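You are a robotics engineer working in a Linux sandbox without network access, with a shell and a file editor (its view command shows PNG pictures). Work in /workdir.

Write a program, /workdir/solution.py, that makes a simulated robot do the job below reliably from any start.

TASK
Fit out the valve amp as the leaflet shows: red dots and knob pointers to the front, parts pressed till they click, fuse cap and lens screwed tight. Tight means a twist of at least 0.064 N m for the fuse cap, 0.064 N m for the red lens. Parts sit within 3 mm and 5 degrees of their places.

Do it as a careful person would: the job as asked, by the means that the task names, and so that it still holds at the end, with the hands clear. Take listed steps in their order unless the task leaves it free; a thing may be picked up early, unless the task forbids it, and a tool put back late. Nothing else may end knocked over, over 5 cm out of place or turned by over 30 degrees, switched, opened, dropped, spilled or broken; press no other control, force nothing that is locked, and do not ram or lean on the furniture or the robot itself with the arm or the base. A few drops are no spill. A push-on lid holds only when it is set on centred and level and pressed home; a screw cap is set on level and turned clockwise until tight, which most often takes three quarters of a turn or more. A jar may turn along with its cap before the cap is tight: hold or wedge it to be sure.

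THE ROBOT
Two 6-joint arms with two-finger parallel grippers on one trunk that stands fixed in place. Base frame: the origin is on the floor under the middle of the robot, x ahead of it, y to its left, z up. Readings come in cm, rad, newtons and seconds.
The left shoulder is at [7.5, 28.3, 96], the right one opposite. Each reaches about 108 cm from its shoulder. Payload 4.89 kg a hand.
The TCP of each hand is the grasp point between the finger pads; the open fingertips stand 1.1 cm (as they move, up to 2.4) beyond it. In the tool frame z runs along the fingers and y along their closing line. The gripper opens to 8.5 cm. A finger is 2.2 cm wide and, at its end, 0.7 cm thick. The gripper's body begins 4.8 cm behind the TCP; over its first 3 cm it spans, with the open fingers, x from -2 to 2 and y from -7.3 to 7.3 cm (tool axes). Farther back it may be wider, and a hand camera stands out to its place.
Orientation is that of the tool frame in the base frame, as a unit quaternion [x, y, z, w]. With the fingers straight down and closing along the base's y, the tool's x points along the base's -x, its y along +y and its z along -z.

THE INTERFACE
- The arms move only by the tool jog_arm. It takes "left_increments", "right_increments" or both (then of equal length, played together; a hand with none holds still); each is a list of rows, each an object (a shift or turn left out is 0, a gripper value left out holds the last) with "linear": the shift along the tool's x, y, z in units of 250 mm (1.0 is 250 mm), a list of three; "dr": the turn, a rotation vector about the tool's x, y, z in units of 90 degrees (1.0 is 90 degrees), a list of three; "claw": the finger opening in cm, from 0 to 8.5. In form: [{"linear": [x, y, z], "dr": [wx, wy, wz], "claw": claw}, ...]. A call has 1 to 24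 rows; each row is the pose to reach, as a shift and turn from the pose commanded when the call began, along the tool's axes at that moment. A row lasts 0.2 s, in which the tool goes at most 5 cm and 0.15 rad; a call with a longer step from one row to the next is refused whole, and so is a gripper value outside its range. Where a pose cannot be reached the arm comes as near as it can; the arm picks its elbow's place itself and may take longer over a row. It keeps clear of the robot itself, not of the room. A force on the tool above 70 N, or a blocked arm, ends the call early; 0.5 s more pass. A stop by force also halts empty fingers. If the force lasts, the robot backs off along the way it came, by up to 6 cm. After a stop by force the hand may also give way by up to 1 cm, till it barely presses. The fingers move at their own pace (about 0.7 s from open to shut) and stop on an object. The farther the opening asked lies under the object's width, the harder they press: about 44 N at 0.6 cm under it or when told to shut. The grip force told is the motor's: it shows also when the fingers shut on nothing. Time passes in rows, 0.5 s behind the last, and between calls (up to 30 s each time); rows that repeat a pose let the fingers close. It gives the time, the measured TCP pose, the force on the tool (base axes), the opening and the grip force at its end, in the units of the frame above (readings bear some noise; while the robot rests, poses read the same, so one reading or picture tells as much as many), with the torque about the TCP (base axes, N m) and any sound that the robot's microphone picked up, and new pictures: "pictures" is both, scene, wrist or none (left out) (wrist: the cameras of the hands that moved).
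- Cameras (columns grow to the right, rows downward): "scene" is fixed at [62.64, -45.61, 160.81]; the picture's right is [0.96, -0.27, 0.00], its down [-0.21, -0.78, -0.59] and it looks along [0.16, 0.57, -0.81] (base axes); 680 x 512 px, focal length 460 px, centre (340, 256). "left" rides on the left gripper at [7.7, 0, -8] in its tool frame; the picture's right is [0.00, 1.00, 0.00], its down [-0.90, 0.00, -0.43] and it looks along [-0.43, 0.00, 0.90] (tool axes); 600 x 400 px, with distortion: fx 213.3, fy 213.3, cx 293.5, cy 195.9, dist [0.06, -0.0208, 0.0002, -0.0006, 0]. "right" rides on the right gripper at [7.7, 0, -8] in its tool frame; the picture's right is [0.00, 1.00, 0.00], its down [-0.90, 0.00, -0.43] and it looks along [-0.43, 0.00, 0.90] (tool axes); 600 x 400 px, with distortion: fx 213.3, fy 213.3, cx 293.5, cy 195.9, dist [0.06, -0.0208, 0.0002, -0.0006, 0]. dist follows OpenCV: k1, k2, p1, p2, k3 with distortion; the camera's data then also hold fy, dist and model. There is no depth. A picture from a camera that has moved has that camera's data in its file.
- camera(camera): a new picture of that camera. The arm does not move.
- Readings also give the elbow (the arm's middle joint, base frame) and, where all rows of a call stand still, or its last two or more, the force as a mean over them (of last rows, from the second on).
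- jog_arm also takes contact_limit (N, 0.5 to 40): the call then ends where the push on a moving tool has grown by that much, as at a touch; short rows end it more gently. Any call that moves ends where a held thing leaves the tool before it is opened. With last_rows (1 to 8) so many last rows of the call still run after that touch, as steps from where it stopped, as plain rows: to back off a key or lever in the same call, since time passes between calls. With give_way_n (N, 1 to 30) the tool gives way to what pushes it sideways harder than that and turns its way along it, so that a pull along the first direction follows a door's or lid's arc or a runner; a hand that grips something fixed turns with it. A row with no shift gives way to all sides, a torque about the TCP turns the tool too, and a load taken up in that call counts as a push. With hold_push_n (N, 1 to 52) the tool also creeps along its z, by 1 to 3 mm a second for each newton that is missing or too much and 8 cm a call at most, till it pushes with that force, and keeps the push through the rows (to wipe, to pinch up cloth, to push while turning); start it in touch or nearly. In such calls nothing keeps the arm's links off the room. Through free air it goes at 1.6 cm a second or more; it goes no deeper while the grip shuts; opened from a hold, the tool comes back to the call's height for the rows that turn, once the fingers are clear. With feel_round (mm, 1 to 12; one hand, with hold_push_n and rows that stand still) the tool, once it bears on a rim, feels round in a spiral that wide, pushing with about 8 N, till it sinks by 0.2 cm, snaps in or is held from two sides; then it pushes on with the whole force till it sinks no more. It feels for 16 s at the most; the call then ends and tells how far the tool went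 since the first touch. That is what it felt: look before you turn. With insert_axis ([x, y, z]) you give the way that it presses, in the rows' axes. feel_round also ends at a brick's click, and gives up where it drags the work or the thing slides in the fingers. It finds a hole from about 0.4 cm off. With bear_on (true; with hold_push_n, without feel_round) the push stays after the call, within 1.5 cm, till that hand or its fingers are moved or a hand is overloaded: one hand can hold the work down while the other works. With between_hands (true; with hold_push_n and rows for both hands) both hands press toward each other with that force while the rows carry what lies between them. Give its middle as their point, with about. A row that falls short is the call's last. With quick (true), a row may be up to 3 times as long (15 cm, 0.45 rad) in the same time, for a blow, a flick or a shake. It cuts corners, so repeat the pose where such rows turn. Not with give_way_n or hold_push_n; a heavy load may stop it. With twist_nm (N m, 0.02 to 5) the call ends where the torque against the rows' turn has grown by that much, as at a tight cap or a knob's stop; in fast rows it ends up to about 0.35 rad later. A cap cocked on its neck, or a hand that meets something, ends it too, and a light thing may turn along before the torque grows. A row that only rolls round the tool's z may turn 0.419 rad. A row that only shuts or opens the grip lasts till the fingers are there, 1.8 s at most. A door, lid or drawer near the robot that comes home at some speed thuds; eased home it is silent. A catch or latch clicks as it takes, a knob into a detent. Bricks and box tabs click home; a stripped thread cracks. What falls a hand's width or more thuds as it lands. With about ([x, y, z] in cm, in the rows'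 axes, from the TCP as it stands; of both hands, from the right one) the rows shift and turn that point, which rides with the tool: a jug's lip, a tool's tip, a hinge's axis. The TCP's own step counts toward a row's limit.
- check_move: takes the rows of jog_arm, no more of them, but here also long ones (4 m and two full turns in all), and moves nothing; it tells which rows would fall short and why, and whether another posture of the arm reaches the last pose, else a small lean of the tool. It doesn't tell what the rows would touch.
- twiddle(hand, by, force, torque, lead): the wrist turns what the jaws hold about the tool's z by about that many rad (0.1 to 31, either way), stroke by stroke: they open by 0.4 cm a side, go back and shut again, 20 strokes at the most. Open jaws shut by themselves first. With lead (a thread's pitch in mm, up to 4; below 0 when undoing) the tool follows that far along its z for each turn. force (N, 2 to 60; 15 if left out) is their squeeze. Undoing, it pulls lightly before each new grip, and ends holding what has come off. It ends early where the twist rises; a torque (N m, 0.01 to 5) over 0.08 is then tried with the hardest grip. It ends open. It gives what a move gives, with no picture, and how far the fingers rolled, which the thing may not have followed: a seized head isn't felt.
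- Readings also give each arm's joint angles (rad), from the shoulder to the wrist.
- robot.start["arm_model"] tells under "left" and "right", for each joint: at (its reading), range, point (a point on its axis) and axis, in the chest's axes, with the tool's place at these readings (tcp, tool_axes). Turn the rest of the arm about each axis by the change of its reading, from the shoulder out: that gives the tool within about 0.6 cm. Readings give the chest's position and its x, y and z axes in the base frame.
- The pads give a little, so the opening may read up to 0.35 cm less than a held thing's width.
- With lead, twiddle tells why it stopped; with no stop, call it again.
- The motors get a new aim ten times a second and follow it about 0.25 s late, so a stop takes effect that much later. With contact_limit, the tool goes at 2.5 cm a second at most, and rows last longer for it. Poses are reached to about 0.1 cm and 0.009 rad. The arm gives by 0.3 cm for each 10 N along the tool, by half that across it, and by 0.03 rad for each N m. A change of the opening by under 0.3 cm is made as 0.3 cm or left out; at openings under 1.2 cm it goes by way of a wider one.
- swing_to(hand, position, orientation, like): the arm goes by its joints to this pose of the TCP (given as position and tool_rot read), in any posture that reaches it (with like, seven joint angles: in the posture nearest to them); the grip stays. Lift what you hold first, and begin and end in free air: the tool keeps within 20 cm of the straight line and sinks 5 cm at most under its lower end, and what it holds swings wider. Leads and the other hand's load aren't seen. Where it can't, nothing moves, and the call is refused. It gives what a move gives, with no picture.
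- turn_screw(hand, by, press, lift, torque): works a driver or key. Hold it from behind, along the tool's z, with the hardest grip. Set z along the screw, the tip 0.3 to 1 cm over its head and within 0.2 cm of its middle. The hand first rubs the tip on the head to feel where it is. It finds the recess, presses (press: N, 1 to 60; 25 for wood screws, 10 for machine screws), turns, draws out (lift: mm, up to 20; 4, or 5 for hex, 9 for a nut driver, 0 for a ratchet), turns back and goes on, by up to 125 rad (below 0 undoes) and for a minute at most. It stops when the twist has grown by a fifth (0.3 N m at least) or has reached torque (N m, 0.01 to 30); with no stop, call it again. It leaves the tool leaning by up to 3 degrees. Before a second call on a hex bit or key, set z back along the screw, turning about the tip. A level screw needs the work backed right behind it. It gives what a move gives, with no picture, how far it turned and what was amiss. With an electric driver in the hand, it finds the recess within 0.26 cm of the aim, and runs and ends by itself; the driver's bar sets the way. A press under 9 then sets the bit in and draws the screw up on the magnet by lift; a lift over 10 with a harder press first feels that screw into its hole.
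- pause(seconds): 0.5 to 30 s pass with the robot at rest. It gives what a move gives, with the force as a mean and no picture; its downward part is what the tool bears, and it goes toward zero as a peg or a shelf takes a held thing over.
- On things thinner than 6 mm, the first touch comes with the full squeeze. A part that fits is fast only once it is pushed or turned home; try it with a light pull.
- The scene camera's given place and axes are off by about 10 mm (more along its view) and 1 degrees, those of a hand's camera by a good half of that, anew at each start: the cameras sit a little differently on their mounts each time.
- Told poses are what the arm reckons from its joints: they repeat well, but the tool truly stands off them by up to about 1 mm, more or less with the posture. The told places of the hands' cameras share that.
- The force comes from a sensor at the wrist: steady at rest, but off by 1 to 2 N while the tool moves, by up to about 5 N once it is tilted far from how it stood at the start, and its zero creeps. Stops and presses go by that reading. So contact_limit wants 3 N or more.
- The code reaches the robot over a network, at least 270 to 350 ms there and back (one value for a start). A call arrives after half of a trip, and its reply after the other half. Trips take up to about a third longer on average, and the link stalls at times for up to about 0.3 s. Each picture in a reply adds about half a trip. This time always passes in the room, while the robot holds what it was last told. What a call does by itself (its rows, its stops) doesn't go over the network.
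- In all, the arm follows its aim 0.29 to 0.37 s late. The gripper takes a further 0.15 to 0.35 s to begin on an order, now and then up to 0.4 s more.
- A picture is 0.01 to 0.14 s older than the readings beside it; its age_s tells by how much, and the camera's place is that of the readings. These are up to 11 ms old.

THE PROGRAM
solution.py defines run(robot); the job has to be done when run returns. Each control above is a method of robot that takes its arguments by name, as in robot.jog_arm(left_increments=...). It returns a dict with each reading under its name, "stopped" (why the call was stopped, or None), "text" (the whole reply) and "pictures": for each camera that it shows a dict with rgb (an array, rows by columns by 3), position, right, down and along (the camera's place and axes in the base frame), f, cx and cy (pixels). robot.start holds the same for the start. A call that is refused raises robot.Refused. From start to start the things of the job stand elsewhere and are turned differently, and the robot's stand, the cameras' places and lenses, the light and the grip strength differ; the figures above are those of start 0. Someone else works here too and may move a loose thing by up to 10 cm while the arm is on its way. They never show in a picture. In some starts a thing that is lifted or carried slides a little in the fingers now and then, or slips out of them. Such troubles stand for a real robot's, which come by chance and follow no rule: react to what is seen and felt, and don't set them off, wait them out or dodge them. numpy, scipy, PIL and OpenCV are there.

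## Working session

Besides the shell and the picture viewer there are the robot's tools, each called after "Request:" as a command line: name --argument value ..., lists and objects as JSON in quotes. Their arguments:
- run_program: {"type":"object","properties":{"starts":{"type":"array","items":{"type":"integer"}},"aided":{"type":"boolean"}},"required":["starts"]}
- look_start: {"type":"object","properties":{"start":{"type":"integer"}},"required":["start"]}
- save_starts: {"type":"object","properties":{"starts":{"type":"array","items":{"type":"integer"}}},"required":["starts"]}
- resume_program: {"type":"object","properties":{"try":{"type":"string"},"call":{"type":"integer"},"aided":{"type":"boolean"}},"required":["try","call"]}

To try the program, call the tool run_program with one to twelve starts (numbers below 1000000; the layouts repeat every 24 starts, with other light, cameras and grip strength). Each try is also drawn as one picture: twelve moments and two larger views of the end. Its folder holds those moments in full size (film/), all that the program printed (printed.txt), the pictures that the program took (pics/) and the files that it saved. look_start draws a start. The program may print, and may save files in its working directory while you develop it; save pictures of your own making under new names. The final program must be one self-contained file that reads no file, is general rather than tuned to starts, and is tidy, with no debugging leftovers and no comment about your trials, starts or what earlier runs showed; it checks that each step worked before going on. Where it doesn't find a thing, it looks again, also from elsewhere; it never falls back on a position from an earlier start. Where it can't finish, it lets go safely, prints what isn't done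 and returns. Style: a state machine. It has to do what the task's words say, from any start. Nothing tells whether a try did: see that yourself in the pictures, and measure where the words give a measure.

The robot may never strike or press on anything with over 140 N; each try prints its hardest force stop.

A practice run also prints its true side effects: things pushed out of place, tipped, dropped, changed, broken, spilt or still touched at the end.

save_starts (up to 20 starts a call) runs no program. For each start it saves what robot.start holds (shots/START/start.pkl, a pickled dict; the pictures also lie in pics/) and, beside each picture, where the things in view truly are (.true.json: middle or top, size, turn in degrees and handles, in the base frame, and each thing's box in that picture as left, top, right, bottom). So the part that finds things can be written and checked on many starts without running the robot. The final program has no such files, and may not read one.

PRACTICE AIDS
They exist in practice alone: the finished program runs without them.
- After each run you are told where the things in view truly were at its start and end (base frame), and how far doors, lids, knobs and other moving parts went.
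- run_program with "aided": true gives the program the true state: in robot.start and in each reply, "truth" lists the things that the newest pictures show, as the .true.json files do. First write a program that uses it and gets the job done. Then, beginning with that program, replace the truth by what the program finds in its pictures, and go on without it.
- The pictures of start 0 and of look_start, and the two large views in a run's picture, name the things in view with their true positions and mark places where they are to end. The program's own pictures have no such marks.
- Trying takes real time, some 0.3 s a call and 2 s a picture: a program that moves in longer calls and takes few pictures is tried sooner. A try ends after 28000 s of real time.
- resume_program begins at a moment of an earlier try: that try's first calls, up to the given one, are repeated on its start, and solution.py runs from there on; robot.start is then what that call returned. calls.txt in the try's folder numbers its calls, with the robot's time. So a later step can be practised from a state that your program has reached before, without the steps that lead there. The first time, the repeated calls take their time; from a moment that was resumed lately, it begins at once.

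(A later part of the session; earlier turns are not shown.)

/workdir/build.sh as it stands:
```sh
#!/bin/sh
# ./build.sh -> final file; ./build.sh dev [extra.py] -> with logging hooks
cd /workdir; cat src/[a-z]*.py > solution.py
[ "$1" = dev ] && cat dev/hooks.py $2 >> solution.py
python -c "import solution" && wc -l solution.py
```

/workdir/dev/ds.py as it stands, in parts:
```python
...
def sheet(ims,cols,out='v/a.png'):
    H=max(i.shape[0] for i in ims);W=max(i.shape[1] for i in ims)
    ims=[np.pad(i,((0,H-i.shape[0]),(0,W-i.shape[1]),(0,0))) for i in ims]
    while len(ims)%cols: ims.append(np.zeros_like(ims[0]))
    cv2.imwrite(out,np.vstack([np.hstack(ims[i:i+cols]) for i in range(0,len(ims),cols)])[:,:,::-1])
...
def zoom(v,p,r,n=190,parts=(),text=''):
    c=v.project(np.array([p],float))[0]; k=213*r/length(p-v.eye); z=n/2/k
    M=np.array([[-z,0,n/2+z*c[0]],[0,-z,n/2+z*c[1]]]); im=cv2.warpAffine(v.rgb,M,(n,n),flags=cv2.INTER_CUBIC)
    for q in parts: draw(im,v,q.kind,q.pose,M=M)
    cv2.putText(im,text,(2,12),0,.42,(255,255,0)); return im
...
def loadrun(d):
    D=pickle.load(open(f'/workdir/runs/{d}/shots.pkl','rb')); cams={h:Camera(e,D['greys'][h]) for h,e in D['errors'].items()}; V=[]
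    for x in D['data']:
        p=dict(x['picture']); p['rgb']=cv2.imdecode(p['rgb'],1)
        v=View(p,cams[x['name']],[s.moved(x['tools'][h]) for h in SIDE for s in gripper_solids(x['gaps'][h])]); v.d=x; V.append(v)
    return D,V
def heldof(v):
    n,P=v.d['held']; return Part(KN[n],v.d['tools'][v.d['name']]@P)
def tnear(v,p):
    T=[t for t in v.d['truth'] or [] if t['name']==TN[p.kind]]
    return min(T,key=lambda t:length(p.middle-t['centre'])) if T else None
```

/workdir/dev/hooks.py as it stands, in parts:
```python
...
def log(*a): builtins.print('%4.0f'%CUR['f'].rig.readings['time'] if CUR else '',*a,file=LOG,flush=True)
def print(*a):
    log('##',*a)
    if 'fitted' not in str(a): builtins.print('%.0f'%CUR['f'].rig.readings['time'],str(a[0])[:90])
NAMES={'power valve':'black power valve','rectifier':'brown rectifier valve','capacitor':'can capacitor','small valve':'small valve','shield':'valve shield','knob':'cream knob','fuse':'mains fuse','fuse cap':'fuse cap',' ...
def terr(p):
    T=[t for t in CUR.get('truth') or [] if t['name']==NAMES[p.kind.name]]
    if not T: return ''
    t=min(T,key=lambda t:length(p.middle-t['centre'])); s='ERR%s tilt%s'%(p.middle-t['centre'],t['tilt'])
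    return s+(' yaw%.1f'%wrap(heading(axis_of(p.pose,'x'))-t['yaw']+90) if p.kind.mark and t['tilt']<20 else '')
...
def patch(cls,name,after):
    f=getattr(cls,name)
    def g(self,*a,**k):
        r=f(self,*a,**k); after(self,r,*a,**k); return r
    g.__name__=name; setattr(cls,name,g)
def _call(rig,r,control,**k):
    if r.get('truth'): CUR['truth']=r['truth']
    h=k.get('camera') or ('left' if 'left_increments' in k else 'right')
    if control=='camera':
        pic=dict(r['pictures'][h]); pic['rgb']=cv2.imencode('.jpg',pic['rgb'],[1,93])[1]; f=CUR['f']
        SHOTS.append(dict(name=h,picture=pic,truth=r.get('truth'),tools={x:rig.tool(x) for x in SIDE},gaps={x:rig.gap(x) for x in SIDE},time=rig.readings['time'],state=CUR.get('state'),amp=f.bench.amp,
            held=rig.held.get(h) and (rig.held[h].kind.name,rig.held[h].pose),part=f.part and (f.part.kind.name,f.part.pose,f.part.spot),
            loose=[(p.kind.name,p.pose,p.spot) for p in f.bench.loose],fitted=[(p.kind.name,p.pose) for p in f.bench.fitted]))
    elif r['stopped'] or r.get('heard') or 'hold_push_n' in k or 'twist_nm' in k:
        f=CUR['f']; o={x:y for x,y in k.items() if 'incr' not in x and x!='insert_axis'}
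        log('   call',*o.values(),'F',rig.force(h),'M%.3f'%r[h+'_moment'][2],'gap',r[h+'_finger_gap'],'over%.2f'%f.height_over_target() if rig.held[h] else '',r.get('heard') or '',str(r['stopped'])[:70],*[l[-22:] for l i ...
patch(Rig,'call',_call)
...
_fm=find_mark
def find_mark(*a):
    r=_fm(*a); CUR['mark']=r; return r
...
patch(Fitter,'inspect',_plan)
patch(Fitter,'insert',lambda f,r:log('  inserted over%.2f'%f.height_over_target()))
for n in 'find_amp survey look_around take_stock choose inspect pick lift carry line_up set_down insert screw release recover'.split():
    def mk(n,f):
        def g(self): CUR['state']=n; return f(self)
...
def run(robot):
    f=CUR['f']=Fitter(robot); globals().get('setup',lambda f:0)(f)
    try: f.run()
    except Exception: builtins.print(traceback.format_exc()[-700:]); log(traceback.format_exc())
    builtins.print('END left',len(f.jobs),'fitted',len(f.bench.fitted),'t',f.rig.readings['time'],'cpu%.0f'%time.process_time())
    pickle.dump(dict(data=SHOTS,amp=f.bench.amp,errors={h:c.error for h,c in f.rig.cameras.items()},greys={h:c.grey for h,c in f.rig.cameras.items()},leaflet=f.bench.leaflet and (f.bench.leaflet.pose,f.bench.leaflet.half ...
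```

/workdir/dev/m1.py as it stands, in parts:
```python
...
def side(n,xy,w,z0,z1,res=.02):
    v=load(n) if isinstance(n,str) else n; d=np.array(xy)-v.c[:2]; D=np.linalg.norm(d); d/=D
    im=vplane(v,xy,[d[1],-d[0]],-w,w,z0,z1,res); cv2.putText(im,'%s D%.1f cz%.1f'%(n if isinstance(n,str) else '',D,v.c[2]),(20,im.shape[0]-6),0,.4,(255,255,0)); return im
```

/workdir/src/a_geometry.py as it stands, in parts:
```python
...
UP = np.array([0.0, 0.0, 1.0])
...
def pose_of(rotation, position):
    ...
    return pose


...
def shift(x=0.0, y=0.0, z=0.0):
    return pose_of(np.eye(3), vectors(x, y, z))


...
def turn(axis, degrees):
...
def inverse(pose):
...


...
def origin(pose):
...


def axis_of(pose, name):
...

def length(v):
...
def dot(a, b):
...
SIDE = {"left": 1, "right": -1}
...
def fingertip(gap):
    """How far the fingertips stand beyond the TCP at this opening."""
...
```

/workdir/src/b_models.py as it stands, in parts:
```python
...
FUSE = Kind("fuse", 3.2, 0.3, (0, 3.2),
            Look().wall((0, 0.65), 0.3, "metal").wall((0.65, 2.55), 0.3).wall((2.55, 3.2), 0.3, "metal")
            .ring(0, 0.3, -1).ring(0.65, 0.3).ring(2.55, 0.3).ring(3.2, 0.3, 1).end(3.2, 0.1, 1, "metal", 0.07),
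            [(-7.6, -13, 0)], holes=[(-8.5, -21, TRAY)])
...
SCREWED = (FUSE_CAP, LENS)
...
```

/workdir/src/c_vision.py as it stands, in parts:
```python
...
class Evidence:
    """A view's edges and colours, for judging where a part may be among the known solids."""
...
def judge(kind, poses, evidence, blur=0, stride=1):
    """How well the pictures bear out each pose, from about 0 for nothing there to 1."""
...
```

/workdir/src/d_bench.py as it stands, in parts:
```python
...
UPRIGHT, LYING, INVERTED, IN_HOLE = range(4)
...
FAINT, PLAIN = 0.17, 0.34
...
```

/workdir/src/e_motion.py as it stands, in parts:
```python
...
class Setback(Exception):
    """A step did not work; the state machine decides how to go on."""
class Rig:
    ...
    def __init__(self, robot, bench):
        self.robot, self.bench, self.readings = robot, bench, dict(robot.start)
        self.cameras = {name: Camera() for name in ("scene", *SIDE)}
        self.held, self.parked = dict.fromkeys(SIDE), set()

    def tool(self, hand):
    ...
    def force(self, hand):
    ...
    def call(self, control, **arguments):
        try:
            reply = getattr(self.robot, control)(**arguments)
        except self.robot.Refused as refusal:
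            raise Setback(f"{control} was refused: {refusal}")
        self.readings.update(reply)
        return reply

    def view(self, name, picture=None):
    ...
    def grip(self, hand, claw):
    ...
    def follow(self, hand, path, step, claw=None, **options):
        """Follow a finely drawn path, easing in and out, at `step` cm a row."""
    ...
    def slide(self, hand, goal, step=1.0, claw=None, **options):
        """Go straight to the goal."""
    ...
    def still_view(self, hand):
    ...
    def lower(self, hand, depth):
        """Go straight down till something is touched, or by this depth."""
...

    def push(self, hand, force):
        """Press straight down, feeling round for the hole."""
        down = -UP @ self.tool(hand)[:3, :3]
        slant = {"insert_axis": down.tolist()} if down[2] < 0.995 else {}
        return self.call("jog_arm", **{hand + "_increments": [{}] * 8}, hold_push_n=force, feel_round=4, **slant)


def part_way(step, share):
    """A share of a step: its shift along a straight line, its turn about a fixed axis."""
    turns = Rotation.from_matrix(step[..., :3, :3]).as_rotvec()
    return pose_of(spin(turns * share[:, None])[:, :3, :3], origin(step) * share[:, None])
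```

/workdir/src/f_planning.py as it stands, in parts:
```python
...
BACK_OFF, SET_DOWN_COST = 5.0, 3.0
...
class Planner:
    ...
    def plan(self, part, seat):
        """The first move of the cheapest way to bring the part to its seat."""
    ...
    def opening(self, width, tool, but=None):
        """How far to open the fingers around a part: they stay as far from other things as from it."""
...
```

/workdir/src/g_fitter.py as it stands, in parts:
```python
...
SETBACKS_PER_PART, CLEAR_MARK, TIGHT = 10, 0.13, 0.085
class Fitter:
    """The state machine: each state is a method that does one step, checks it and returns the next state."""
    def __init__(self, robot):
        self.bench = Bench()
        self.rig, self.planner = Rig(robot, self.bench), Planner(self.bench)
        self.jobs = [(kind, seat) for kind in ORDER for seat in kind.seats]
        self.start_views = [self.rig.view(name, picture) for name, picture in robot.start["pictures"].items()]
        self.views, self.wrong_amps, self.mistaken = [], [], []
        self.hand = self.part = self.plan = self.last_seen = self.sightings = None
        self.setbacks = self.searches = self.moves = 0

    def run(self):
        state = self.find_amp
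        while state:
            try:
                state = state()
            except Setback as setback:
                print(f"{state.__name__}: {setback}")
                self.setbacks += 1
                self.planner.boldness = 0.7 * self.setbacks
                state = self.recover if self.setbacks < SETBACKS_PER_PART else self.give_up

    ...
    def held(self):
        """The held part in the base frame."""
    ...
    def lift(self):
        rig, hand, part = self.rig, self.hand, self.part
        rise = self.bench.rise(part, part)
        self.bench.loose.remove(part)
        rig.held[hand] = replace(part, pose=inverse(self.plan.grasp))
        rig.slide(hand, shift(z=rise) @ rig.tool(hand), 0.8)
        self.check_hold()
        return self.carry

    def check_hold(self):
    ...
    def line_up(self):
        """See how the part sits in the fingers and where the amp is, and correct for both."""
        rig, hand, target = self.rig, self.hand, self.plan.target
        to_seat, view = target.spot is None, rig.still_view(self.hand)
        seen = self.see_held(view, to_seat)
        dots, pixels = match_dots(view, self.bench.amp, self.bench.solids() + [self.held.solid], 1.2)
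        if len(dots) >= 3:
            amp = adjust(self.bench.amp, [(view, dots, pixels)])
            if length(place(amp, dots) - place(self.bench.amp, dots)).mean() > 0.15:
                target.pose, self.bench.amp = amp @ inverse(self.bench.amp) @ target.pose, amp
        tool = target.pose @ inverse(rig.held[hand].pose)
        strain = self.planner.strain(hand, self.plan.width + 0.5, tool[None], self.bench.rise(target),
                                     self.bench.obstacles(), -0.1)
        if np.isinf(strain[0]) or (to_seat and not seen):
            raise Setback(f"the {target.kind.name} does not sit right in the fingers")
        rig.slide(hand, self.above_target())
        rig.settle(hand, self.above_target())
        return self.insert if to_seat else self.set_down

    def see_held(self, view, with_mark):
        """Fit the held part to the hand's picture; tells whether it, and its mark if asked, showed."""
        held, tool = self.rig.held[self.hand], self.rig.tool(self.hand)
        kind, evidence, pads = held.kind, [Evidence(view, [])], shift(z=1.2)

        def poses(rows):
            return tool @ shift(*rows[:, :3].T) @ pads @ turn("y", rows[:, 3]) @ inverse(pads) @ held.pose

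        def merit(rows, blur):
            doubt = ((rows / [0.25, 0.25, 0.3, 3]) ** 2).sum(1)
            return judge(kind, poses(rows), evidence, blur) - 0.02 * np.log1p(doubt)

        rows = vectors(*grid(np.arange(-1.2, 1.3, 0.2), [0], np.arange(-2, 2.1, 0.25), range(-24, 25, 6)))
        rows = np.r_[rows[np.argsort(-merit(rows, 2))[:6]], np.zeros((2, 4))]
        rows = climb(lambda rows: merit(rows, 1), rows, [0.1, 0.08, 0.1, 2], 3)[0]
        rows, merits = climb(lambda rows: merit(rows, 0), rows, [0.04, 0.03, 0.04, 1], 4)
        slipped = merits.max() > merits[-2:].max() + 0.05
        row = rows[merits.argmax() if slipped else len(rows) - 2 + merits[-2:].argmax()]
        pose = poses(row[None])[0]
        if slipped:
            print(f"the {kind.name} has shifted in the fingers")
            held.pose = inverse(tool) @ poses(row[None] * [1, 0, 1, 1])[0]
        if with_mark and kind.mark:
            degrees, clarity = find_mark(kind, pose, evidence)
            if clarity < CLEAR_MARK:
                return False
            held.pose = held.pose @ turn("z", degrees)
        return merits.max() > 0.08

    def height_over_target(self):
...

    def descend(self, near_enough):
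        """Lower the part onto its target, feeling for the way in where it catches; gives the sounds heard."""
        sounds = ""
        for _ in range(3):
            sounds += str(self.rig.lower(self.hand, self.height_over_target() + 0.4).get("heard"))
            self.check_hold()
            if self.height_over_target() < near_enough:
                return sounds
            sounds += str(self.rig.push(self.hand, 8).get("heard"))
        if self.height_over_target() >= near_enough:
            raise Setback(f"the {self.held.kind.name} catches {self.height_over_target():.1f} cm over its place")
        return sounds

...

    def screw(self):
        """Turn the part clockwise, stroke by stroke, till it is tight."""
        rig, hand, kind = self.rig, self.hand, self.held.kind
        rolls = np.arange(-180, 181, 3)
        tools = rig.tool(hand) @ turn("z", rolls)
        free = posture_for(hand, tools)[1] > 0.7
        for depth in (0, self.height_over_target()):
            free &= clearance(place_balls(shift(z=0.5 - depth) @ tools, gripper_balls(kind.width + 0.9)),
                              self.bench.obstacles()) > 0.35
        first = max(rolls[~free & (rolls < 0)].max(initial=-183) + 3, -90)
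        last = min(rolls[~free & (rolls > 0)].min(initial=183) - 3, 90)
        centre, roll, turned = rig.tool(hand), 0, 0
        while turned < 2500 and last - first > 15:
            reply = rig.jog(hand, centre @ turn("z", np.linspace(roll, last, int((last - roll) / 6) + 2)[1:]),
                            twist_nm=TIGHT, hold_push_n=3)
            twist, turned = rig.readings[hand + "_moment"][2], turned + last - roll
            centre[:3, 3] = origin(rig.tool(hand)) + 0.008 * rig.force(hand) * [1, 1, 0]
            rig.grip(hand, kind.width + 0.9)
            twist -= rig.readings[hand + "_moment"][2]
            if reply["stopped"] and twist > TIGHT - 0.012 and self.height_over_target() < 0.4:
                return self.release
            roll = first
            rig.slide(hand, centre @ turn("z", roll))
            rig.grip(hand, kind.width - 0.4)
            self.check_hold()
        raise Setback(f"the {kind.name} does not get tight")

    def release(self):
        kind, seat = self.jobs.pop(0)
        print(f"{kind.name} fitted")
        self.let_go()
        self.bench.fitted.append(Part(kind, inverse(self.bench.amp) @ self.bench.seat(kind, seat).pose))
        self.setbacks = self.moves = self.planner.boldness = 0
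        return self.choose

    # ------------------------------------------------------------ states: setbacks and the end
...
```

```bash
cd /workdir && python - <<'EOF'
import re
p='src/e_motion.py'; s=open(p).read()
a=s.index('    def push(self, hand, force):'); b=s.index('def part_way')
s=s[:a]+'''    def feel_round(self, hand):
        """Feel round for the hole under a light push; tells whether the part sank into it."""
        down = -UP @ self.tool(hand)[:3, :3]
        slant = {"insert_axis": down.tolist()} if down[2] < 0.995 else {}
        return self.call("jog_arm", **{hand + "_increments": [{}] * 8}, hold_push_n=8, feel_round=4, **slant)["stopped"]

    def nudge(self, hand, way):
        """Move the arm's aim by this vector, whether or not the tool can follow."""
        way = way @ self.tool(hand)[:3, :3] / 25
        return self.call("jog_arm", **{hand + "_increments": [{"linear": (way * min(i / 3, 1)).tolist()} for i in range(1, 6)]})

    def press(self, hand, force):
        """Press straight down, harder and harder, till there is a click or this force is reached; then ease off."""
        start, zero, depth = origin(self.tool(hand)), self.force(hand)[2], 0.0
        while not self.clicked and self.force(hand)[2] - zero < force - 2 and depth < 5:
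            step = float(np.clip(0.025 * (force - self.force(hand)[2] + zero), 0.08, 0.35))
            if self.nudge(hand, -step * UP)["stopped"]:
                return
            depth += step
        self.nudge(hand, origin(self.tool(hand)) - (start - depth * UP))


'''+s[b:]
s=s.replace('''        self.held, self.parked = dict.fromkeys(SIDE), set()''','''        self.held, self.parked, self.clicked = dict.fromkeys(SIDE), set(), False''')
s=s.replace('''        self.readings.update(reply)
''','''        self.readings.update(reply)
        self.clicked |= "snap" in str(reply.get("heard"))
''')
open(p,'w').write(s)
p='src/g_fitter.py'; s=open(p).read()
a=s.index('    def descend(self, near_enough):'); b=s.index('    def screw(self):')
s=s[:a]+'''    def touch_down(self, near_enough, into_hole=True):
        """Lower the part onto its target, feeling for the way in where it catches; tells whether it got there."""
        for _ in range(2):
            self.rig.lower(self.hand, self.height_over_target() + 0.5)
            self.check_hold()
            if self.height_over_target() < near_enough or not (into_hole and self.rig.feel_round(self.hand)):
                break
        return self.height_over_target() < near_enough

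    def set_down(self):
        in_hole = self.plan.target.stance == IN_HOLE
        if not self.touch_down(0.5 if in_hole else 0.9, in_hole):
            raise Setback(f"the {self.held.kind.name} catches on something")
        self.part = replace(self.plan.target, merit=PLAIN)
        self.let_go()
        self.bench.loose.append(self.part)
        return self.choose

    def let_go(self):
        rig, hand = self.rig, self.hand
        rig.grip(hand, self.planner.opening(self.plan.width, rig.tool(hand)))
        rig.held[hand] = None
        rig.slide(hand, rig.tool(hand) @ shift(z=-BACK_OFF), 0.8)

    def insert(self):
        rig, hand, kind = self.rig, self.hand, self.held.kind
        rig.clicked = False
        if kind in SCREWED:
            if not self.touch_down(1.3):
                raise Setback(f"the {kind.name} catches on something")
            return self.screw
        self.touch_down(kind.entry)
        rig.press(hand, 35 if kind is FUSE else 55)
        if not (rig.clicked if kind is not FUSE else self.height_over_target() < 0.4):
            raise Setback(f"the {kind.name} did not go home")
        return self.release

'''.replace('kind.entry','0.5')+s[b:]
s=s.replace('''                self.setbacks += 1
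''','''                self.setbacks, self.moves = self.setbacks + 1, 0
''')
s=s.replace('''            return judge(kind, poses(rows), evidence, blur) - 0.02 * np.log1p(doubt)''','''            return judge(kind, poses(rows), evidence, blur) - 0.012 * np.log1p(doubt)''')
s=s.replace("merits[-2:].max() + 0.05","merits[-2:].max() + 0.03")
open(p,'w').write(s)
p='dev/hooks.py'; s=open(p).read()
s=s.replace("""or 'twist_nm' in k:""","""or 'twist_nm' in k or (CUR.get('state')=='insert' and abs(rig.force(h)[2])>3):""")
open(p,'w').write(s)
EOF
./build.sh dev
```

```text
1949 solution.py
```

Request:
run_program --starts '[0,12]' --aided true

```text
start 0: the program ran to its end; ended at 928 s after 454 calls; force stops 0; side effects: none; picture: runs/016_start0/film.png
truly, at the start (base frame, cm): mains fuse middle [73.0, -12.5, 76.1], turned -90.0 degrees; black power valve middle [88.5, 43.5, 79.2], turned -65.0 degrees; black power valve middle [88.5, 37.0, 79.2], turned -120.0 degrees; brown rectifier valve middle [88.5, 30.5, 79.2], turned -75.0 degrees; can capacitor middle [80.3, 53.3, 75.6], turned 176.0 degrees; can capacitor middle [74.7, 53.2, 75.6], turned 179.0 degrees; small valve middle [73.5, 43.0, 77.5], turned -70.0 degrees; valve shield middle [70.9, -16.1, 77.4], turned 87.0 degrees; small valve middle [73.5, 37.0, 77.5], turned -115.0 degrees; valve shield middle [98.8, -16.1, 75.4], turned 30.0 degrees; small valve middle [73.5, 31.0, 77.5], turned -60.0 degrees; valve shield middle [87.9, -10.7, 75.9], turned 165.0 degrees; cream knob middle [84.3, -11.5, 75.3], turned -60.0 degrees; cream knob middle [84.3, -16.9, 75.3], turned -130.0 degrees; cream knob middle [84.3, -22.3, 75.3], turned -105.0 degrees; cream knob middle [78.8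, -11.5, 75.3], turned -40.0 degrees
truly, at the end (base frame, cm): mains fuse middle [73.0, -12.6, 76.1], turned -90.0 degrees; black power valve middle [87.3, 20.0, 84.3], turned -90.0 degrees; black power valve middle [87.3, 14.2, 84.3], turned -89.0 degrees; brown rectifier valve middle [87.3, 8.4, 84.3], turned -89.0 degrees; can capacitor middle [79.5, 2.7, 83.3], turned -92.0 degrees; can capacitor middle [79.4, -3.8, 83.3], turned -84.0 degrees; small valve middle [73.5, 42.9, 77.5], turned -70.0 degrees; valve shield middle [70.9, -16.2, 77.4], turned 87.0 degrees; small valve middle [79.5, 15.0, 82.7], turned -74.0 degrees; valve shield middle [98.8, -16.1, 75.4], turned 30.0 degrees; small valve middle [79.5, 20.6, 82.6], turned -90.0 degrees; valve shield middle [87.9, -10.7, 75.9], turned 165.0 degrees; cream knob middle [84.3, -11.6, 75.3], turned -60.0 degrees; cream knob middle [84.3, -17.0, 75.3], turned -130.0 degrees; cream knob middle [84.3, -22.4, 75.3], turned -105.0 degrees; cream knob middle [78.8, -11.6, 75.3], turned -40.0 degrees
876 the small valve has shifted in the fingers
876 line_up: the small valve does not sit right in the fingers
880 the small valve has shifted in the fingers
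880 recover: no place to put down the small valve
883 recover: no place to put down the small valve
887 the small valve has shifted in the fingers
887 recover: no place to put down the small valve
890 recover: no place to put down the small valve
894 recover: no place to put down the small valve
898 the small valve has shifted in the fingers
898 recover: no place to put down the small valve
901 recover: no place to put down the small valve
905 recover: no place to put down the small valve
909 recover: no place to put down the small valve
909 not done:
END left 0 fitted 7 t 927.8 cpu88

start 12: the program ran to its end; ended at 682 s after 337 calls; force stops 0; side effects: none; picture: runs/016_start12/film.png
truly, at the start (base frame, cm): mains fuse middle [68.0, -12.5, 76.1], turned -90.0 degrees; black power valve middle [83.5, 43.5, 79.2], turned -65.0 degrees; black power valve middle [83.5, 37.0, 79.2], turned -120.0 degrees; brown rectifier valve middle [83.5, 30.5, 79.2], turned -75.0 degrees; can capacitor middle [73.1, 51.7, 75.6], turned -174.0 degrees; can capacitor middle [76.5, 33.5, 78.2], turned -55.0 degrees; small valve middle [68.5, 43.0, 77.5], turned -70.0 degrees; valve shield middle [69.1, -17.4, 75.9], turned 62.0 degrees; small valve middle [68.5, 37.0, 77.5], turned -115.0 degrees; valve shield middle [85.3, -13.2, 75.9], turned -153.0 degrees; small valve middle [68.5, 31.0, 77.5], turned -60.0 degrees; valve shield middle [94.1, -19.6, 75.4], turned 22.0 degrees; cream knob middle [79.3, -11.5, 75.3], turned -60.0 degrees; cream knob middle [79.3, -16.9, 75.3], turned -130.0 degrees; cream knob middle [79.3, -22.3, 75.3], turned -105.0 degrees; cream knob middle [73.8, -11.5, 75.3], turned -40.0 degrees
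truly, at the end (base frame, cm): mains fuse middle [68.0, -12.5, 76.1], turned -90.0 degrees; black power valve middle [82.3, 20.0, 84.3], turned -91.0 degrees; black power valve middle [82.3, 14.2, 84.3], turned -89.0 degrees; brown rectifier valve middle [82.3, 8.4, 84.3], turned -92.0 degrees; can capacitor middle [74.5, -3.7, 83.3], turned -90.0 degrees; can capacitor middle [74.6, 2.6, 83.3], turned -89.0 degrees; small valve middle [68.5, 43.0, 77.5], turned -70.0 degrees; valve shield middle [69.4, -17.5, 75.9], turned -21.0 degrees; small valve middle [68.5, 37.0, 77.5], turned -115.0 degrees; valve shield middle [85.0, -13.0, 75.9], turned 155.0 degrees; small valve middle [74.5, 20.6, 82.7], turned -87.0 degrees; valve shield middle [94.1, -19.6, 75.4], turned 22.0 degrees; cream knob middle [79.3, -11.5, 75.3], turned -60.0 degrees; cream knob middle [79.3, -16.9, 75.3], turned -130.0 degrees; cream knob middle [79.3, -22.3, 75.3], turned -105.0 degrees; cream knob middle [73.8, -11.5, 75.3], turned -40.0 degrees
628 the small valve has shifted in the fingers
628 line_up: the small valve does not sit right in the fingers
632 recover: no place to put down the small valve
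635 the small valve has shifted in the fingers
635 recover: no place to put down the small valve
639 the small valve has shifted in the fingers
639 recover: no place to put down the small valve
643 recover: no place to put down the small valve
647 recover: no place to put down the small valve
651 recover: no place to put down the small valve
655 recover: no place to put down the small valve
659 recover: no place to put down the small valve
663 recover: no place to put down the small valve
663 not done:
END left 0 fitted 6 t 681.4 cpu65
```

```bash
cd /workdir; cut -c1-150 runs/016_start0/log.txt | grep -v "^ *[0-9]*    call F" | sed -n 4,75p; grep "call F" runs/016_start0/log.txt | head -24 | cut -c1-100
```

```text
 153   exam l 3 capacitor [-1.1 44.8 -4.3  1.  -0.   0.2] m0.33 ERR[ 0.1   0.01 -0.03] tilt90
 153   stock cag0.47 rec0.37 pow0.37 pow0.38 cap0.33 cap0.37 kno0.49 kno0.47 kno0.42 kno0.41 fus0.56 len0.41 shi0.39 shi0.36 shi0.26 sma0.30 sma0.27 s
 164   exam l 2 power valve [  7.  35. 180.   3.   0.   0.] m0.31 ERR[-0.   -0.01  0.04] tilt0 yaw-25.0
 164   mark 2 ERR[-0.   -0.01  0.04] tilt0 yaw-0.3
 164   plan 1.4 left tilt0 lean0 tip5.2 w 2.9 -> None
 182   held True [0.27 0.39] ERR[-0.    0.02  0.04] tilt0 yaw0.4
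 188    call 4.5 F [-0.3  0.2 -0.3] M-0.010 gap 2.88 over0.18  stopped in row 7 (left hand): the force on the tool changed by as much
 198   inserted over0.04
 198 ## power valve fitted
 211   exam l 2 power valve [  7.   28.5 180.    3.    0.    0. ] m0.31 ERR[-0.02  0.03  0.04] tilt0 yaw30.0
 211   mark 2 ERR[-0.02  0.03  0.04] tilt0 yaw0.9
 211   plan 1.6 left tilt0 lean0 tip5.2 w 2.9 -> None
 233   held True [-0.87  0.43] ERR[-0.16  0.01 -0.02] tilt1 yaw-0.6
 240    call 4.5 F [-0.5  0.  -0.3] M-0.010 gap 2.88 over0.10  stopped in row 7 (left hand): the force on the tool changed by as much
 250   inserted over-0.01
 250 ## power valve fitted
 263   exam l 2 rectifier [  7.  22. 180.   3.   0.   0.] m0.29 ERR[ 0.04 -0.02  0.04] tilt0 yaw-15.0
 268   mark 3 ERR[ 0.04 -0.02  0.04] tilt0 yaw-1.1
 268   plan 2.0 left tilt0 lean0 tip5.2 w 3.56 -> None
 290   held True [0.81 0.4 ] ERR[0.06 0.01 0.06] tilt1 yaw-0.9
 297    call 4.5 F [ 0.1  0.2 -0.1] M0.000 gap 3.52 over0.13  stopped in row 7 (left hand): the force on the tool changed by as much
 309   inserted over0.01
 309 ## rectifier fitted
 323   exam l 2 cage [  0.  -36.   -0.1   0.   -0.1   0. ] m0.44 
 323   plan 5.8 left tilt30 lean30 tip7.4 w 5.2 -> None
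 358   held True [0.81 0.4 ] 
 366    call 4.5 F [-1.  -1.  -1.1] M0.050 gap 5.2 over0.06  stopped in row 23 (left hand): the force on the tool changed by as muc
 377   inserted over-0.03
 377 ## cage fitted
 401   exam l 3 capacitor [-1.1 44.8 -3.8  1.  -0.   0.8] m0.33 ERR[ 0.06  0.   -0.04] tilt90
 401   plan 14.1 left tilt90 lean15 tip2.1 w 3.2 -> [-1. 24. 90.  1.  0.  0.]
 428   held True  ERR[-0.01  0.   -0.13] tilt90
 435    call 4.5 F [-0.7 -0.3 -0.5] M0.000 gap 3.16 over-0.11  stopped in row 7 (left hand): the force on the tool changed by as much
 456   exam l 3 capacitor [-1.2 24.1 89.3  1.  -0.1  0.4] m0.31 ERR[ 0.01  0.08 -0.09] tilt90
 456   plan 10.8 left tilt53 lean37 tip3.6 w 3.2 -> [  0  32 180   3   0   0]
 485   held True  ERR[ 0.12 -0.    0.12] tilt1 yaw-69.1
 492    call 4.5 F [ 1.7 -1.6  1.8] M0.190 gap 3.2 over1.14  stopped in row 5 (left hand): the force on the tool changed by as much
 497    call 8 4 F [ 1.7 -1.6  3.2] M0.190 gap 3.2 over0.20  stopped in row 8 (left hand): it sank and bears again, or is held from : [0.06, -0.17, -0
 498    call 4.5 F [ 2.3 -1.4  2.9] M0.170 gap 3.2 over0.20  stopped in row 3 (left hand): the force on the tool changed by as much
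 513   exam l 2 capacitor [  0.1  31.8 180.    3.   -0.    0. ] m0.25 ERR[ 0.1   0.05 -0.  ] tilt0 yaw110.0
 531   mark 5 ERR[ 0.1   0.05 -0.  ] tilt0 yaw1.1
 531   plan 1.3 left tilt0 lean0 tip2.6 w 3.2 -> None
 554   held True [-1.43  0.55] ERR[-0.02  0.05  0.04] tilt1 yaw1.1
 561    call 4.5 F [ 3.3 -1.3 -4. ] M-0.010 gap 3.2 over0.55  stopped in row 6 (left hand): the force on the tool changed by as much
 579    call 8 4 F [-1.4  5.9  6.4] M-0.010 gap 3.2 over0.35  None  [-0.02, -0.06, -0.19]
 586   inserted over-0.07
 586 ## capacitor fitted
 602   exam l 2 capacitor [-6.8 44.8 88.3  1.  -0.2  0.7] m0.37 ERR[ 0.03  0.1  -0.18] tilt90
 602   plan 14.0 left tilt105 lean14 tip3.2 w 3.2 -> [ -1.  34. 270.   1.   0.   0.]
 636   held True  ERR[ 0.03 -0.09 -0.17] tilt89
 642    call 4.5 F [ 0.  -0.4 -1.4] M-0.030 gap 3.12 over-0.12  stopped in row 7 (left hand): the force on the tool changed by as much
 660   exam l 3 capacitor [ -0.9  34.1 269.3   1.   -0.1   1. ] m0.36 ERR[ 0.08 -0.01 -0.1 ] tilt90
 660   plan 11.0 left tilt53 lean38 tip3.6 w 3.2 -> [  0  32 180   3   0   0]
 686   held True  ERR[ 0.11 -0.06  0.01] tilt0 yaw78.2
 693    call 4.5 F [ 1.7 -1.4  0.7] M0.160 gap 3.12 over1.00  stopped in row 5 (left hand): the force on the tool changed by as much
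 698    call 8 4 F [ 2.  -0.7  2.3] M0.090 gap 3.12 over0.01  stopped in row 8 (left hand): it sank and bears again, or is held from h: [0.1, -0.21, -
 699    call 4.5 F [ 2.1 -0.7  2.4] M0.080 gap 3.12 over0.01  stopped in row 3 (left hand): the force on the tool changed by as much
 713   exam l 2 capacitor [  0.1  31.8 180.    3.    0.    0. ] m0.27 ERR[ 0.13 -0.02  0.01] tilt0 yaw-102.0
 722   mark 4 ERR[ 0.13 -0.02  0.01] tilt0 yaw-3.9
 722   plan 1.5 left tilt0 lean0 tip3.5 w 3.2 -> None
 748   held True [3.37 0.46] ERR[0.1  0.   0.05] tilt0 yaw-0.5
 754    call 4.5 F [ 0.6 -0.9 -2.8] M-0.010 gap 3.2 over0.77  stopped in row 6 (left hand): the force on the tool changed by as much
 772    call 8 4 F [0.3 2.8 5.2] M0.010 gap 3.16 over0.38  None  [-0.62, -0.06, -0.39]
 792   inserted over-1.42
 792 ## capacitor fitted
 809   exam l 2 small valve [ -7.9  22.5 180.    3.    0.    0. ] m0.22 ERR[0.1  0.09 0.09] tilt0 yaw-30.0
 809   mark 2 ERR[0.1  0.09 0.09] tilt0 yaw-1.8
 809   plan 1.4 left tilt0 lean0 tip1.9 w 2.1 -> None
 825   held True [1.76 0.35] ERR[0.1  0.02 0.04] tilt0 yaw-0.1
 832    call 4.5 F [ 0.9 -1.4 -1.9] M-0.020 gap 2.04 over0.28  stopped in row 8 (left hand): the force on the tool changed by as much
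 842   inserted over0.02
 842 ## small valve fitted
 190    call F [-0.7  0.5  4.8] M-0.010 gap 2.88 over0.17  None
 192    call F [-2.1  0.8 11.8] M-0.010 gap 2.88 over0.16  None
 194    call F [-2.6  0.4 17.3] M-0.010 gap 2.88 over0.15  None
 196    call F [-6.9 -1.5 23.2] M0.010 gap 2.88 over0.04 snap None
 242    call F [-1.3 -0.2  4.6] M-0.010 gap 2.88 over0.09  None
 244    call F [-2.6  0.  11.3] M-0.020 gap 2.88 over0.08  None
 246    call F [-3.5  0.2 16.6] M0.000 gap 2.88 over0.07  None
 248    call F [-7.9  1.9 21.8] M0.000 gap 2.88 over-0.01 snap None
 299    call F [0.  0.3 4.3] M0.000 gap 3.52 over0.12  None
 301    call F [-0.7  0.4 11.3] M-0.010 gap 3.52 over0.10  None
 303    call F [-0.2  0.2 15.8] M-0.010 gap 3.52 over0.10  None
 305    call F [-0.8  0.7 20.8] M-0.010 gap 3.52 over0.08  None
 307    call F [-3.8  1.2 26.2] M0.000 gap 3.52 over0.01 snap None
 368    call F [-1.9 -1.1  4.5] M0.050 gap 5.2 over0.06  None
 370    call F [-2.5  0.5  9.4] M0.070 gap 5.2 over0.04  None
 372    call F [-4.1 -1.1 15.3] M0.100 gap 5.2 over0.03  None
 374    call F [-5.   0.2 22.6] M0.130 gap 5.2 over0.03  None
 375    call F [-6.8 -1.8 28.1] M0.060 gap 5.2 over-0.04 snap None
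 580    call F [-2.   4.2 11.7] M-0.010 gap 3.2 over0.35  None
 582    call F [-3.5  5.1 18.6] M-0.010 gap 3.2 over0.34  None
 584    call F [-2.9  5.1 18.2] M0.010 gap 3.2 over-0.07 snap None
 586    call F [-0.4  4.   6.5] M0.000 gap 3.2 over-0.07  None
 774    call F [-0.3  3.4 10.1] M0.010 gap 3.16 over0.38  None
 775    call F [-1.8  4.5 16.8] M0.010 gap 3.16 over0.35  None
```

```bash
cd /workdir && cut -c1-130 runs/016_start0/log.txt | awk '$1>=775 && $1<=884'; echo; cut -c1-130 runs/016_start12/log.txt | grep -v "^ *[0-9]*    call F" | awk '$1>=330 && $1<=636'
cat > /tmp/t.py <<'EOF'
exec(open('dev/ds.py').read())
np.set_printoptions(precision=2,suppress=True)
ims=[]
for d in ('016_start0','016_start12'):
    D,V=loadrun(d)
    for v in V:
        if v.d['held'] and v.d['state']=='line_up' and v.d['held'][0]=='small valve':
            p=heldof(v); t=tnear(v,p); e=p.middle-t['centre']
            print(d,v.d['time'],e,t['tilt'],t['yaw'],v.d['gaps'][v.d['name']])
            ims+=[zoom(v,origin(p.pose)+2*UP,5,300),zoom(v,origin(p.pose)+2*UP,5,300,[p])]
sheet(ims[:8],4)
EOF
python /tmp/t.py
```

```text
 775    call F [-1.8  4.5 16.8] M0.010 gap 3.16 over0.35  None
 777    call F [-2.3  4.9 21.5] M0.020 gap 3.16 over0.27  None
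 779    call F [-3.4  5.7 27. ] M0.030 gap 3.16 over0.23  None
 781    call F [-4.6  6.3 32.7] M0.010 gap 3.16 over0.22  None
 783    call F [-2.6  5.7 32.3] M0.010 gap 3.16 over-0.26  None
 785    call F [-0.6  4.7 32.7] M0.030 gap 3.16 over-0.52  None
 787    call F [ 0.7  5.3 34.5] M-0.010 gap 3.12 over-0.75  None
 789    call F [ 2.1  5.  35. ] M-0.010 gap 3.12 over-1.04  None
 791    call F [ 4.5  6.6 34.2] M-0.020 gap 3.12 over-1.41 snap None
 792    call F [1.8 3.6 5.7] M0.000 gap 3.12 over-1.42  None
 792   inserted over-1.42
 792 ## capacitor fitted
 809   exam l 2 small valve [ -7.9  22.5 180.    3.    0.    0. ] m0.22 ERR[0.1  0.09 0.09] tilt0 yaw-30.0
 809   mark 2 ERR[0.1  0.09 0.09] tilt0 yaw-1.8
 809   plan 1.4 left tilt0 lean0 tip1.9 w 2.1 -> None
 825   held True [1.76 0.35] ERR[0.1  0.02 0.04] tilt0 yaw-0.1
 832    call 4.5 F [ 0.9 -1.4 -1.9] M-0.020 gap 2.04 over0.28  stopped in row 8 (left hand): the force on the tool changed by as m
 836    call F [ 0.6 -2.4  6.1] M-0.010 gap 2.04 over0.12  None
 838    call F [-0.6 -0.3 13.8] M-0.010 gap 2.04 over0.10  None
 840    call F [-3.1  0.1 17.9] M-0.100 gap 2.04 over0.02 snap None
 842    call F [ 2.7 -3.  -3.4] M-0.110 gap 2.04 over0.02  None
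 842   inserted over0.02
 842 ## small valve fitted
 855   exam l 2 small valve [ -7.9  28.5 180.    3.    0.1   0. ] m0.25 ERR[0.12 0.1  0.1 ] tilt0 yaw25.0
 855   mark 2 ERR[0.12 0.1  0.1 ] tilt0 yaw-1.4
 855   plan 1.4 left tilt0 lean0 tip1.9 w 2.1 -> None
 876 ## the small valve has shifted in the fingers
 876   held False [-19.94   0.02] ERR[0.3  0.05 0.88] tilt1 yaw-1.1
 876 ## line_up: the small valve does not sit right in the fingers
 880 ## the small valve has shifted in the fingers
 880   held True  ERR[-0.91  0.05  2.94] tilt1 yaw-1.0
 880 ## recover: no place to put down the small valve
 883   held True  ERR[-0.9   0.07  2.89] tilt1 yaw-1.0
 883 ## recover: no place to put down the small valve

 330   exam l 2 cage [  0.1 -36.1   0.4   0.   -0.    0. ] m0.41 
 330   plan 3.9 left tilt15 lean15 tip6.1 w 5.2 -> None
 354   held True [0.52 0.3 ] 
 364    call 4.5 F [-0.1  1.4 -2.3] M-0.010 gap 5.2 over0.79  stopped in row 22 (left hand): the force on the tool changed by as m
 368    call 8 4 F [-0.4  0.7  1.8] M-0.030 gap 5.2 over0.07  stopped in row 8 (left hand): it sank and bears again, or is held fr
 369    call 4.5 F [-0.4  0.2  1. ] M0.000 gap 5.2 over0.07  stopped in row 3 (left hand): the force on the tool changed by as muc
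 385   inserted over-0.54
 385 ## cage fitted
 399   exam l 2 capacitor [  0.1  25.  180.    3.   -0.    0. ] m0.32 ERR[ 0.13 -0.07  0.08] tilt0 yaw-35.2
 399   mark 2 ERR[ 0.13 -0.07  0.08] tilt0 yaw-0.6
 399   plan 1.2 left tilt0 lean0 tip2.6 w 3.2 -> None
 423   held True [0.52 0.58] ERR[ 0.11 -0.07  0.1 ] tilt0 yaw-0.4
 430    call 4.5 F [ 1.7  0.4 -1.2] M0.020 gap 3.2 over0.62  stopped in row 6 (left hand): the force on the tool changed by as muc
 439    call 8 4 F [1.4 1.6 0.4] M-0.010 gap 3.2 over0.44  stopped in row 8 (left hand): it sank and bears again, or is held from 
 441    call 4.5 F [1.  1.  0.5] M-0.010 gap 3.2 over0.44  stopped in row 3 (left hand): the force on the tool changed by as much
 452   inserted over-0.14
 452 ## capacitor fitted
 480   exam l 3 capacitor [-3.4 43.3  5.9  1.  -0.1  0.1] m0.37 ERR[0.02 0.02 0.02] tilt90
 480   plan 13.0 left tilt60 lean33 tip4.8 w 3.2 -> [  0  25 180   3   0   0]
 509   held True  ERR[0.06 0.02 0.06] tilt1 yaw-88.2
 516    call 4.5 F [-0.1 -1.  -0.1] M0.090 gap 3.16 over-0.06  stopped in row 7 (left hand): the force on the tool changed by as m
 531   exam l 2 capacitor [  0.  25. 180.   3.  -0.   0.] m0.33 ERR[ 0.04 -0.02  0.1 ] tilt0 yaw91.8
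 548   mark 5 ERR[ 0.04 -0.02  0.1 ] tilt0 yaw3.1
 548   plan 1.3 left tilt0 lean0 tip4.4 w 3.2 -> None
 575   held True [-4.02  0.48] ERR[ 0.   -0.07  0.05] tilt0 yaw-0.5
 582    call 4.5 F [ 3.7  0.2 -3.8] M0.000 gap 3.2 over0.49  stopped in row 6 (left hand): the force on the tool changed by as muc
 594   inserted over-0.12
 594 ## capacitor fitted
 610   exam l 2 small valve [ -7.9  22.5 180.    3.    0.    0. ] m0.29 ERR[ 0.14 -0.05  0.19] tilt0 yaw-30.2
 610   mark 2 ERR[ 0.14 -0.05  0.19] tilt0 yaw-1.0
 610   plan 1.3 left tilt0 lean0 tip1.9 w 2.1 -> None
 628 ## the small valve has shifted in the fingers
 628   held False [53.97  0.11] ERR[-0.75 -0.07  2.3 ] tilt0 yaw-1.0
 628 ## line_up: the small valve does not sit right in the fingers
 632   held True  ERR[-0.74 -0.08  2.25] tilt0 yaw-1.0
 632 ## recover: no place to put down the small valve
 635 ## the small valve has shifted in the fingers
 635   held True  ERR[-0.88 -0.08  3.73] tilt0 yaw-1.0
 635 ## recover: no place to put down the small valve
016_start0 825.4 [0.1  0.02 0.04] 0 -88.0 2.0
016_start0 876.2 [0.12 0.04 0.12] 1 -89.0 2.0
016_start12 627.6 [ 0.08 -0.07  0.19] 0 -89.0 2.0
```

View /workdir/v/a.png

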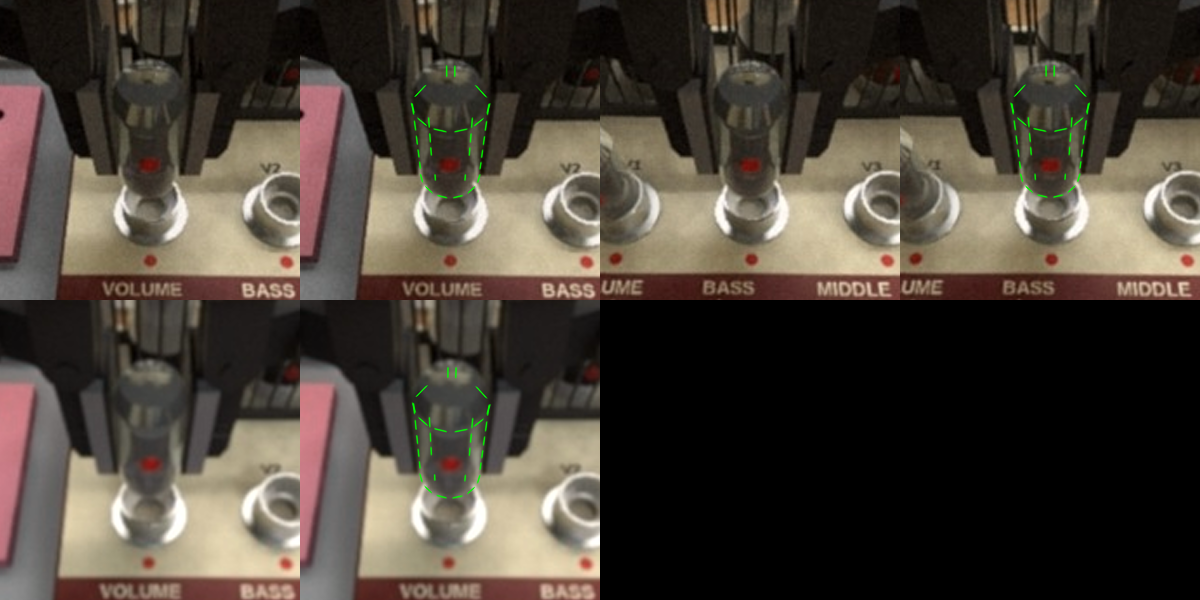

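```bash
cd /workdir && python - <<'EOF'
p='src/e_motion.py'; s=open(p).read()
a=s.index('    def press(self, hand, force):'); b=s.index('def part_way')
s=s[:a]+'''    def press(self, hand, force, travel):
        """Press straight down, harder and harder, till there is a click, or this force or travel; then ease off."""
        start, zero, depth = origin(self.tool(hand)), self.force(hand)[2], 0.0
        while not self.clicked and depth < 5 and start[2] - self.tool(hand)[2, 3] < travel:
            missing = force - (self.force(hand)[2] - zero)
            if missing < 2:
                break
            step = float(np.clip(0.04 * missing, 0.1, 0.35))
            if self.nudge(hand, -step * UP)["stopped"]:
                return
            depth += step
        self.nudge(hand, origin(self.tool(hand)) - (start - depth * UP))

    def is_hemmed_in(self, hand):
        """Whether the held part, lifted a little, meets a wall on either side."""
        across, pushes = axis_of(self.tool(hand), "y"), []
        for way in (0.2 * UP, 0.35 * across, -0.7 * across, 0.35 * across - 0.2 * UP):
            self.nudge(hand, way)
            pushes.append(dot(self.force(hand), across))
        return min(pushes[0] - pushes[1], pushes[2] - pushes[0]) > 2


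'''+s[b:]
open(p,'w').write(s)
p='src/g_fitter.py'; s=open(p).read()
a=s.index('    def touch_down(self, near_enough'); b=s.index('    def screw(self):')
s=s[:a]+'''    def enter(self):
        """Lower the part onto its target, feeling for the way in where it catches."""
        rig, hand, target = self.rig, self.hand, self.plan.target
        kind, to_seat = target.kind, target.spot is None
        flat = not to_seat and target.stance != IN_HOLE
        near_enough = 1.3 if kind in SCREWED else 0.9 if flat else 0.55
        rig.clicked = False
        rig.lower(hand, self.height_over_target() + 0.5)
        self.check_hold()
        if to_seat and self.height_over_target() > near_enough:
            rig.press(hand, 6 if kind in (FUSE, *SCREWED) else 14, self.height_over_target())
        if self.height_over_target() > near_enough and not rig.clicked and not flat:
            if rig.is_hemmed_in(hand) and self.height_over_target() < 2:
                rig.held[hand].pose = inverse(rig.tool(hand)) @ shift(z=0.2 - self.height_over_target()) @ self.held.pose
            elif rig.feel_round(hand):
                rig.lower(hand, self.height_over_target() + 0.5)
                self.square_up(to_seat)
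        if self.height_over_target() > near_enough and not rig.clicked:
            raise Setback(f"the {kind.name} catches on something")
        return self.set_down if not to_seat else self.screw if kind in SCREWED else self.press_home

    def square_up(self, to_seat):
        """Turn the part, where it stands in its seat, till its mark is to the front again."""
        rig, hand, held = self.rig, self.hand, self.held
        if to_seat and held.kind.mark:
            pose = pose_of(self.plan.target.pose[:3, :3], origin(held.pose))
            degrees, clarity = find_mark(held.kind, pose, [Evidence(rig.still_view(hand), [])])
            if clarity < CLEAR_MARK or abs(degrees) > 20:
                raise Setback(f"the {held.kind.name} has turned in the fingers")
            rig.slide(hand, pose @ turn("z", -degrees) @ inverse(pose) @ rig.tool(hand))

    def set_down(self):
        self.part = replace(self.plan.target, merit=PLAIN)
        self.let_go()
        self.bench.loose.append(self.part)
        return self.choose

    def let_go(self):
        rig, hand = self.rig, self.hand
        rig.grip(hand, self.planner.opening(self.plan.width, rig.tool(hand)))
        rig.held[hand] = None
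        rig.slide(hand, rig.tool(hand) @ shift(z=-BACK_OFF), 0.8)

    def press_home(self):
        """Press the part till it clicks."""
        rig, hand, kind = self.rig, self.hand, self.held.kind
        rig.press(hand, 35 if kind is FUSE else 55, self.height_over_target() + 0.35)
        return self.release if rig.clicked or kind is FUSE else self.press_on_top

    def press_on_top(self):
        """The fingers slide on the part before it clicks: press on its top with their tips."""
        rig, hand, seat = self.rig, self.hand, self.seat
        held, holding = rig.held[hand], rig.tool(hand)
        opening = self.planner.opening(self.plan.width, holding)
        self.let_go()
        tips = pose_of(holding[:3, :3], origin(seat.pose) + (seat.kind.height + 2) * UP) @ shift(z=0.2 - fingertip(0))
        back = rig.tool(hand)
        rig.slide(hand, shift(z=max(tips[2, 3] - back[2, 3], 0) + 1) @ back)
        rig.slide(hand, tips)
        rig.grip(hand, 0)
        if rig.lower(hand, 3)["stopped"]:
            rig.press(hand, 58, 1)
        rig.slide(hand, tips)
        if rig.clicked:
            return self.count_fitted
        rig.grip(hand, opening)
        rig.slide(hand, back)
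        rig.slide(hand, holding, 0.5, contact_limit=7)
        rig.grip(hand, max(self.plan.width - 0.8, 0))
        rig.held[hand] = replace(held, pose=inverse(rig.tool(hand)) @ seat.pose)
        raise Setback(f"the {seat.kind.name} does not click home")

'''+s[b:]
s=s.replace("return self.insert if to_seat else self.set_down","return self.enter")
s=s.replace('''    def release(self):
        kind, seat = self.jobs.pop(0)
        print(f"{kind.name} fitted")
        self.let_go()
''','''    def release(self):
        self.let_go()
        return self.count_fitted

    def count_fitted(self):
        kind, seat = self.jobs.pop(0)
        print(f"{kind.name} fitted")
''')
s=s.replace('''        rig.held[hand] = replace(part, pose=inverse(self.plan.grasp))
''','''        rig.held[hand] = replace(part, pose=inverse(self.plan.grasp))
        self.as_gripped = rig.view(hand)
''')
s=s.replace("self.hand = self.part = self.plan = self.last_seen = self.sightings = None","self.hand = self.part = self.plan = self.last_seen = self.sightings = self.as_gripped = None")
open(p,'w').write(s)
p='dev/hooks.py'; s=open(p).read()
s=s.replace("""or (CUR.get('state')=='insert' and abs(rig.force(h)[2])>3):""",""":""")
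s=s.replace("""patch(Fitter,'insert',lambda f,r:log('  inserted over%.2f'%f.height_over_target()))""","""patch(Rig,'nudge',lambda g,r,h,w:CUR.setdefault('n',[]).append('%.0f@%.2f'%(g.force(h)[2] if abs(w[2])>.09 else length(g.force(h)[:2]),CUR['f'].height_over_target() if g.held[h] else g.tool(h)[2,3])))
patch(Rig,'press',lambda g,r,h,*a:log('   press',*CUR.pop('n',[]),'click' if g.clicked else ''))
patch(Rig,'is_hemmed_in',lambda g,r,h,*a:log('   hemmed',*CUR.pop('n',[]),r))""")
s=s.replace("set_down insert screw","enter set_down press_home press_on_top screw")
s=s.replace("""str(r['stopped'])[:70]""","""str(r['stopped']).split(': ')[-1][:28]""")
s=s.replace("""elif r['stopped'] or r.get('heard')""","""elif r['stopped'] or r.get('heard') not in (None,'snap')""")
s=s.replace("""if 'fitted' not in str(a): builtins.print('%.0f'%CUR['f'].rig.readings['time'],str(a[0])[:90])""","""CUR['np']=CUR.get('np',0)+('fitted' not in str(a))
    if 'fitted' not in str(a) and CUR['np']<7: builtins.print('%.0f'%CUR['f'].rig.readings['time'],str(a[0])[:90])""")
s=s.replace("""builtins.print('END left',len(f.jobs),'fitted'""","""builtins.print('END notes',CUR.get('np',0),'fitted'""")
open(p,'w').write(s)
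open('dev/x_truthheld.py','w').write('''
def _see(self,view,with_mark):
    held,tool=self.rig.held[self.hand],self.rig.tool(self.hand); p=self.held
    T=[t for t in CUR.get('truth') or [] if t['name']==NAMES[p.kind.name] and length(p.middle-t['centre'])<3]
    if T:
        t=min(T,key=lambda t:length(p.middle-t['centre'])); e=t['centre']-p.middle
        if length(e)>.33:
            log('  SLIP world',e,'tool',e@tool[:3,:3],'tilt',t['tilt']); held.pose=inverse(tool)@shift(*e)@p.pose
    if with_mark and p.kind.mark:
        degrees,clarity=CUR['mark']=_fm(p.kind,self.held.pose,[Evidence(view,[])])
        if clarity>CLEAR_MARK: held.pose=held.pose@turn('z',degrees)
    log('  held',np.array(CUR.get('mark',0)) if with_mark and p.kind.mark else '',terr(self.held))
    return True
Fitter.see_held=_see
''')
EOF
./build.sh dev dev/x_truthheld.py
```

```text
2016 solution.py
```

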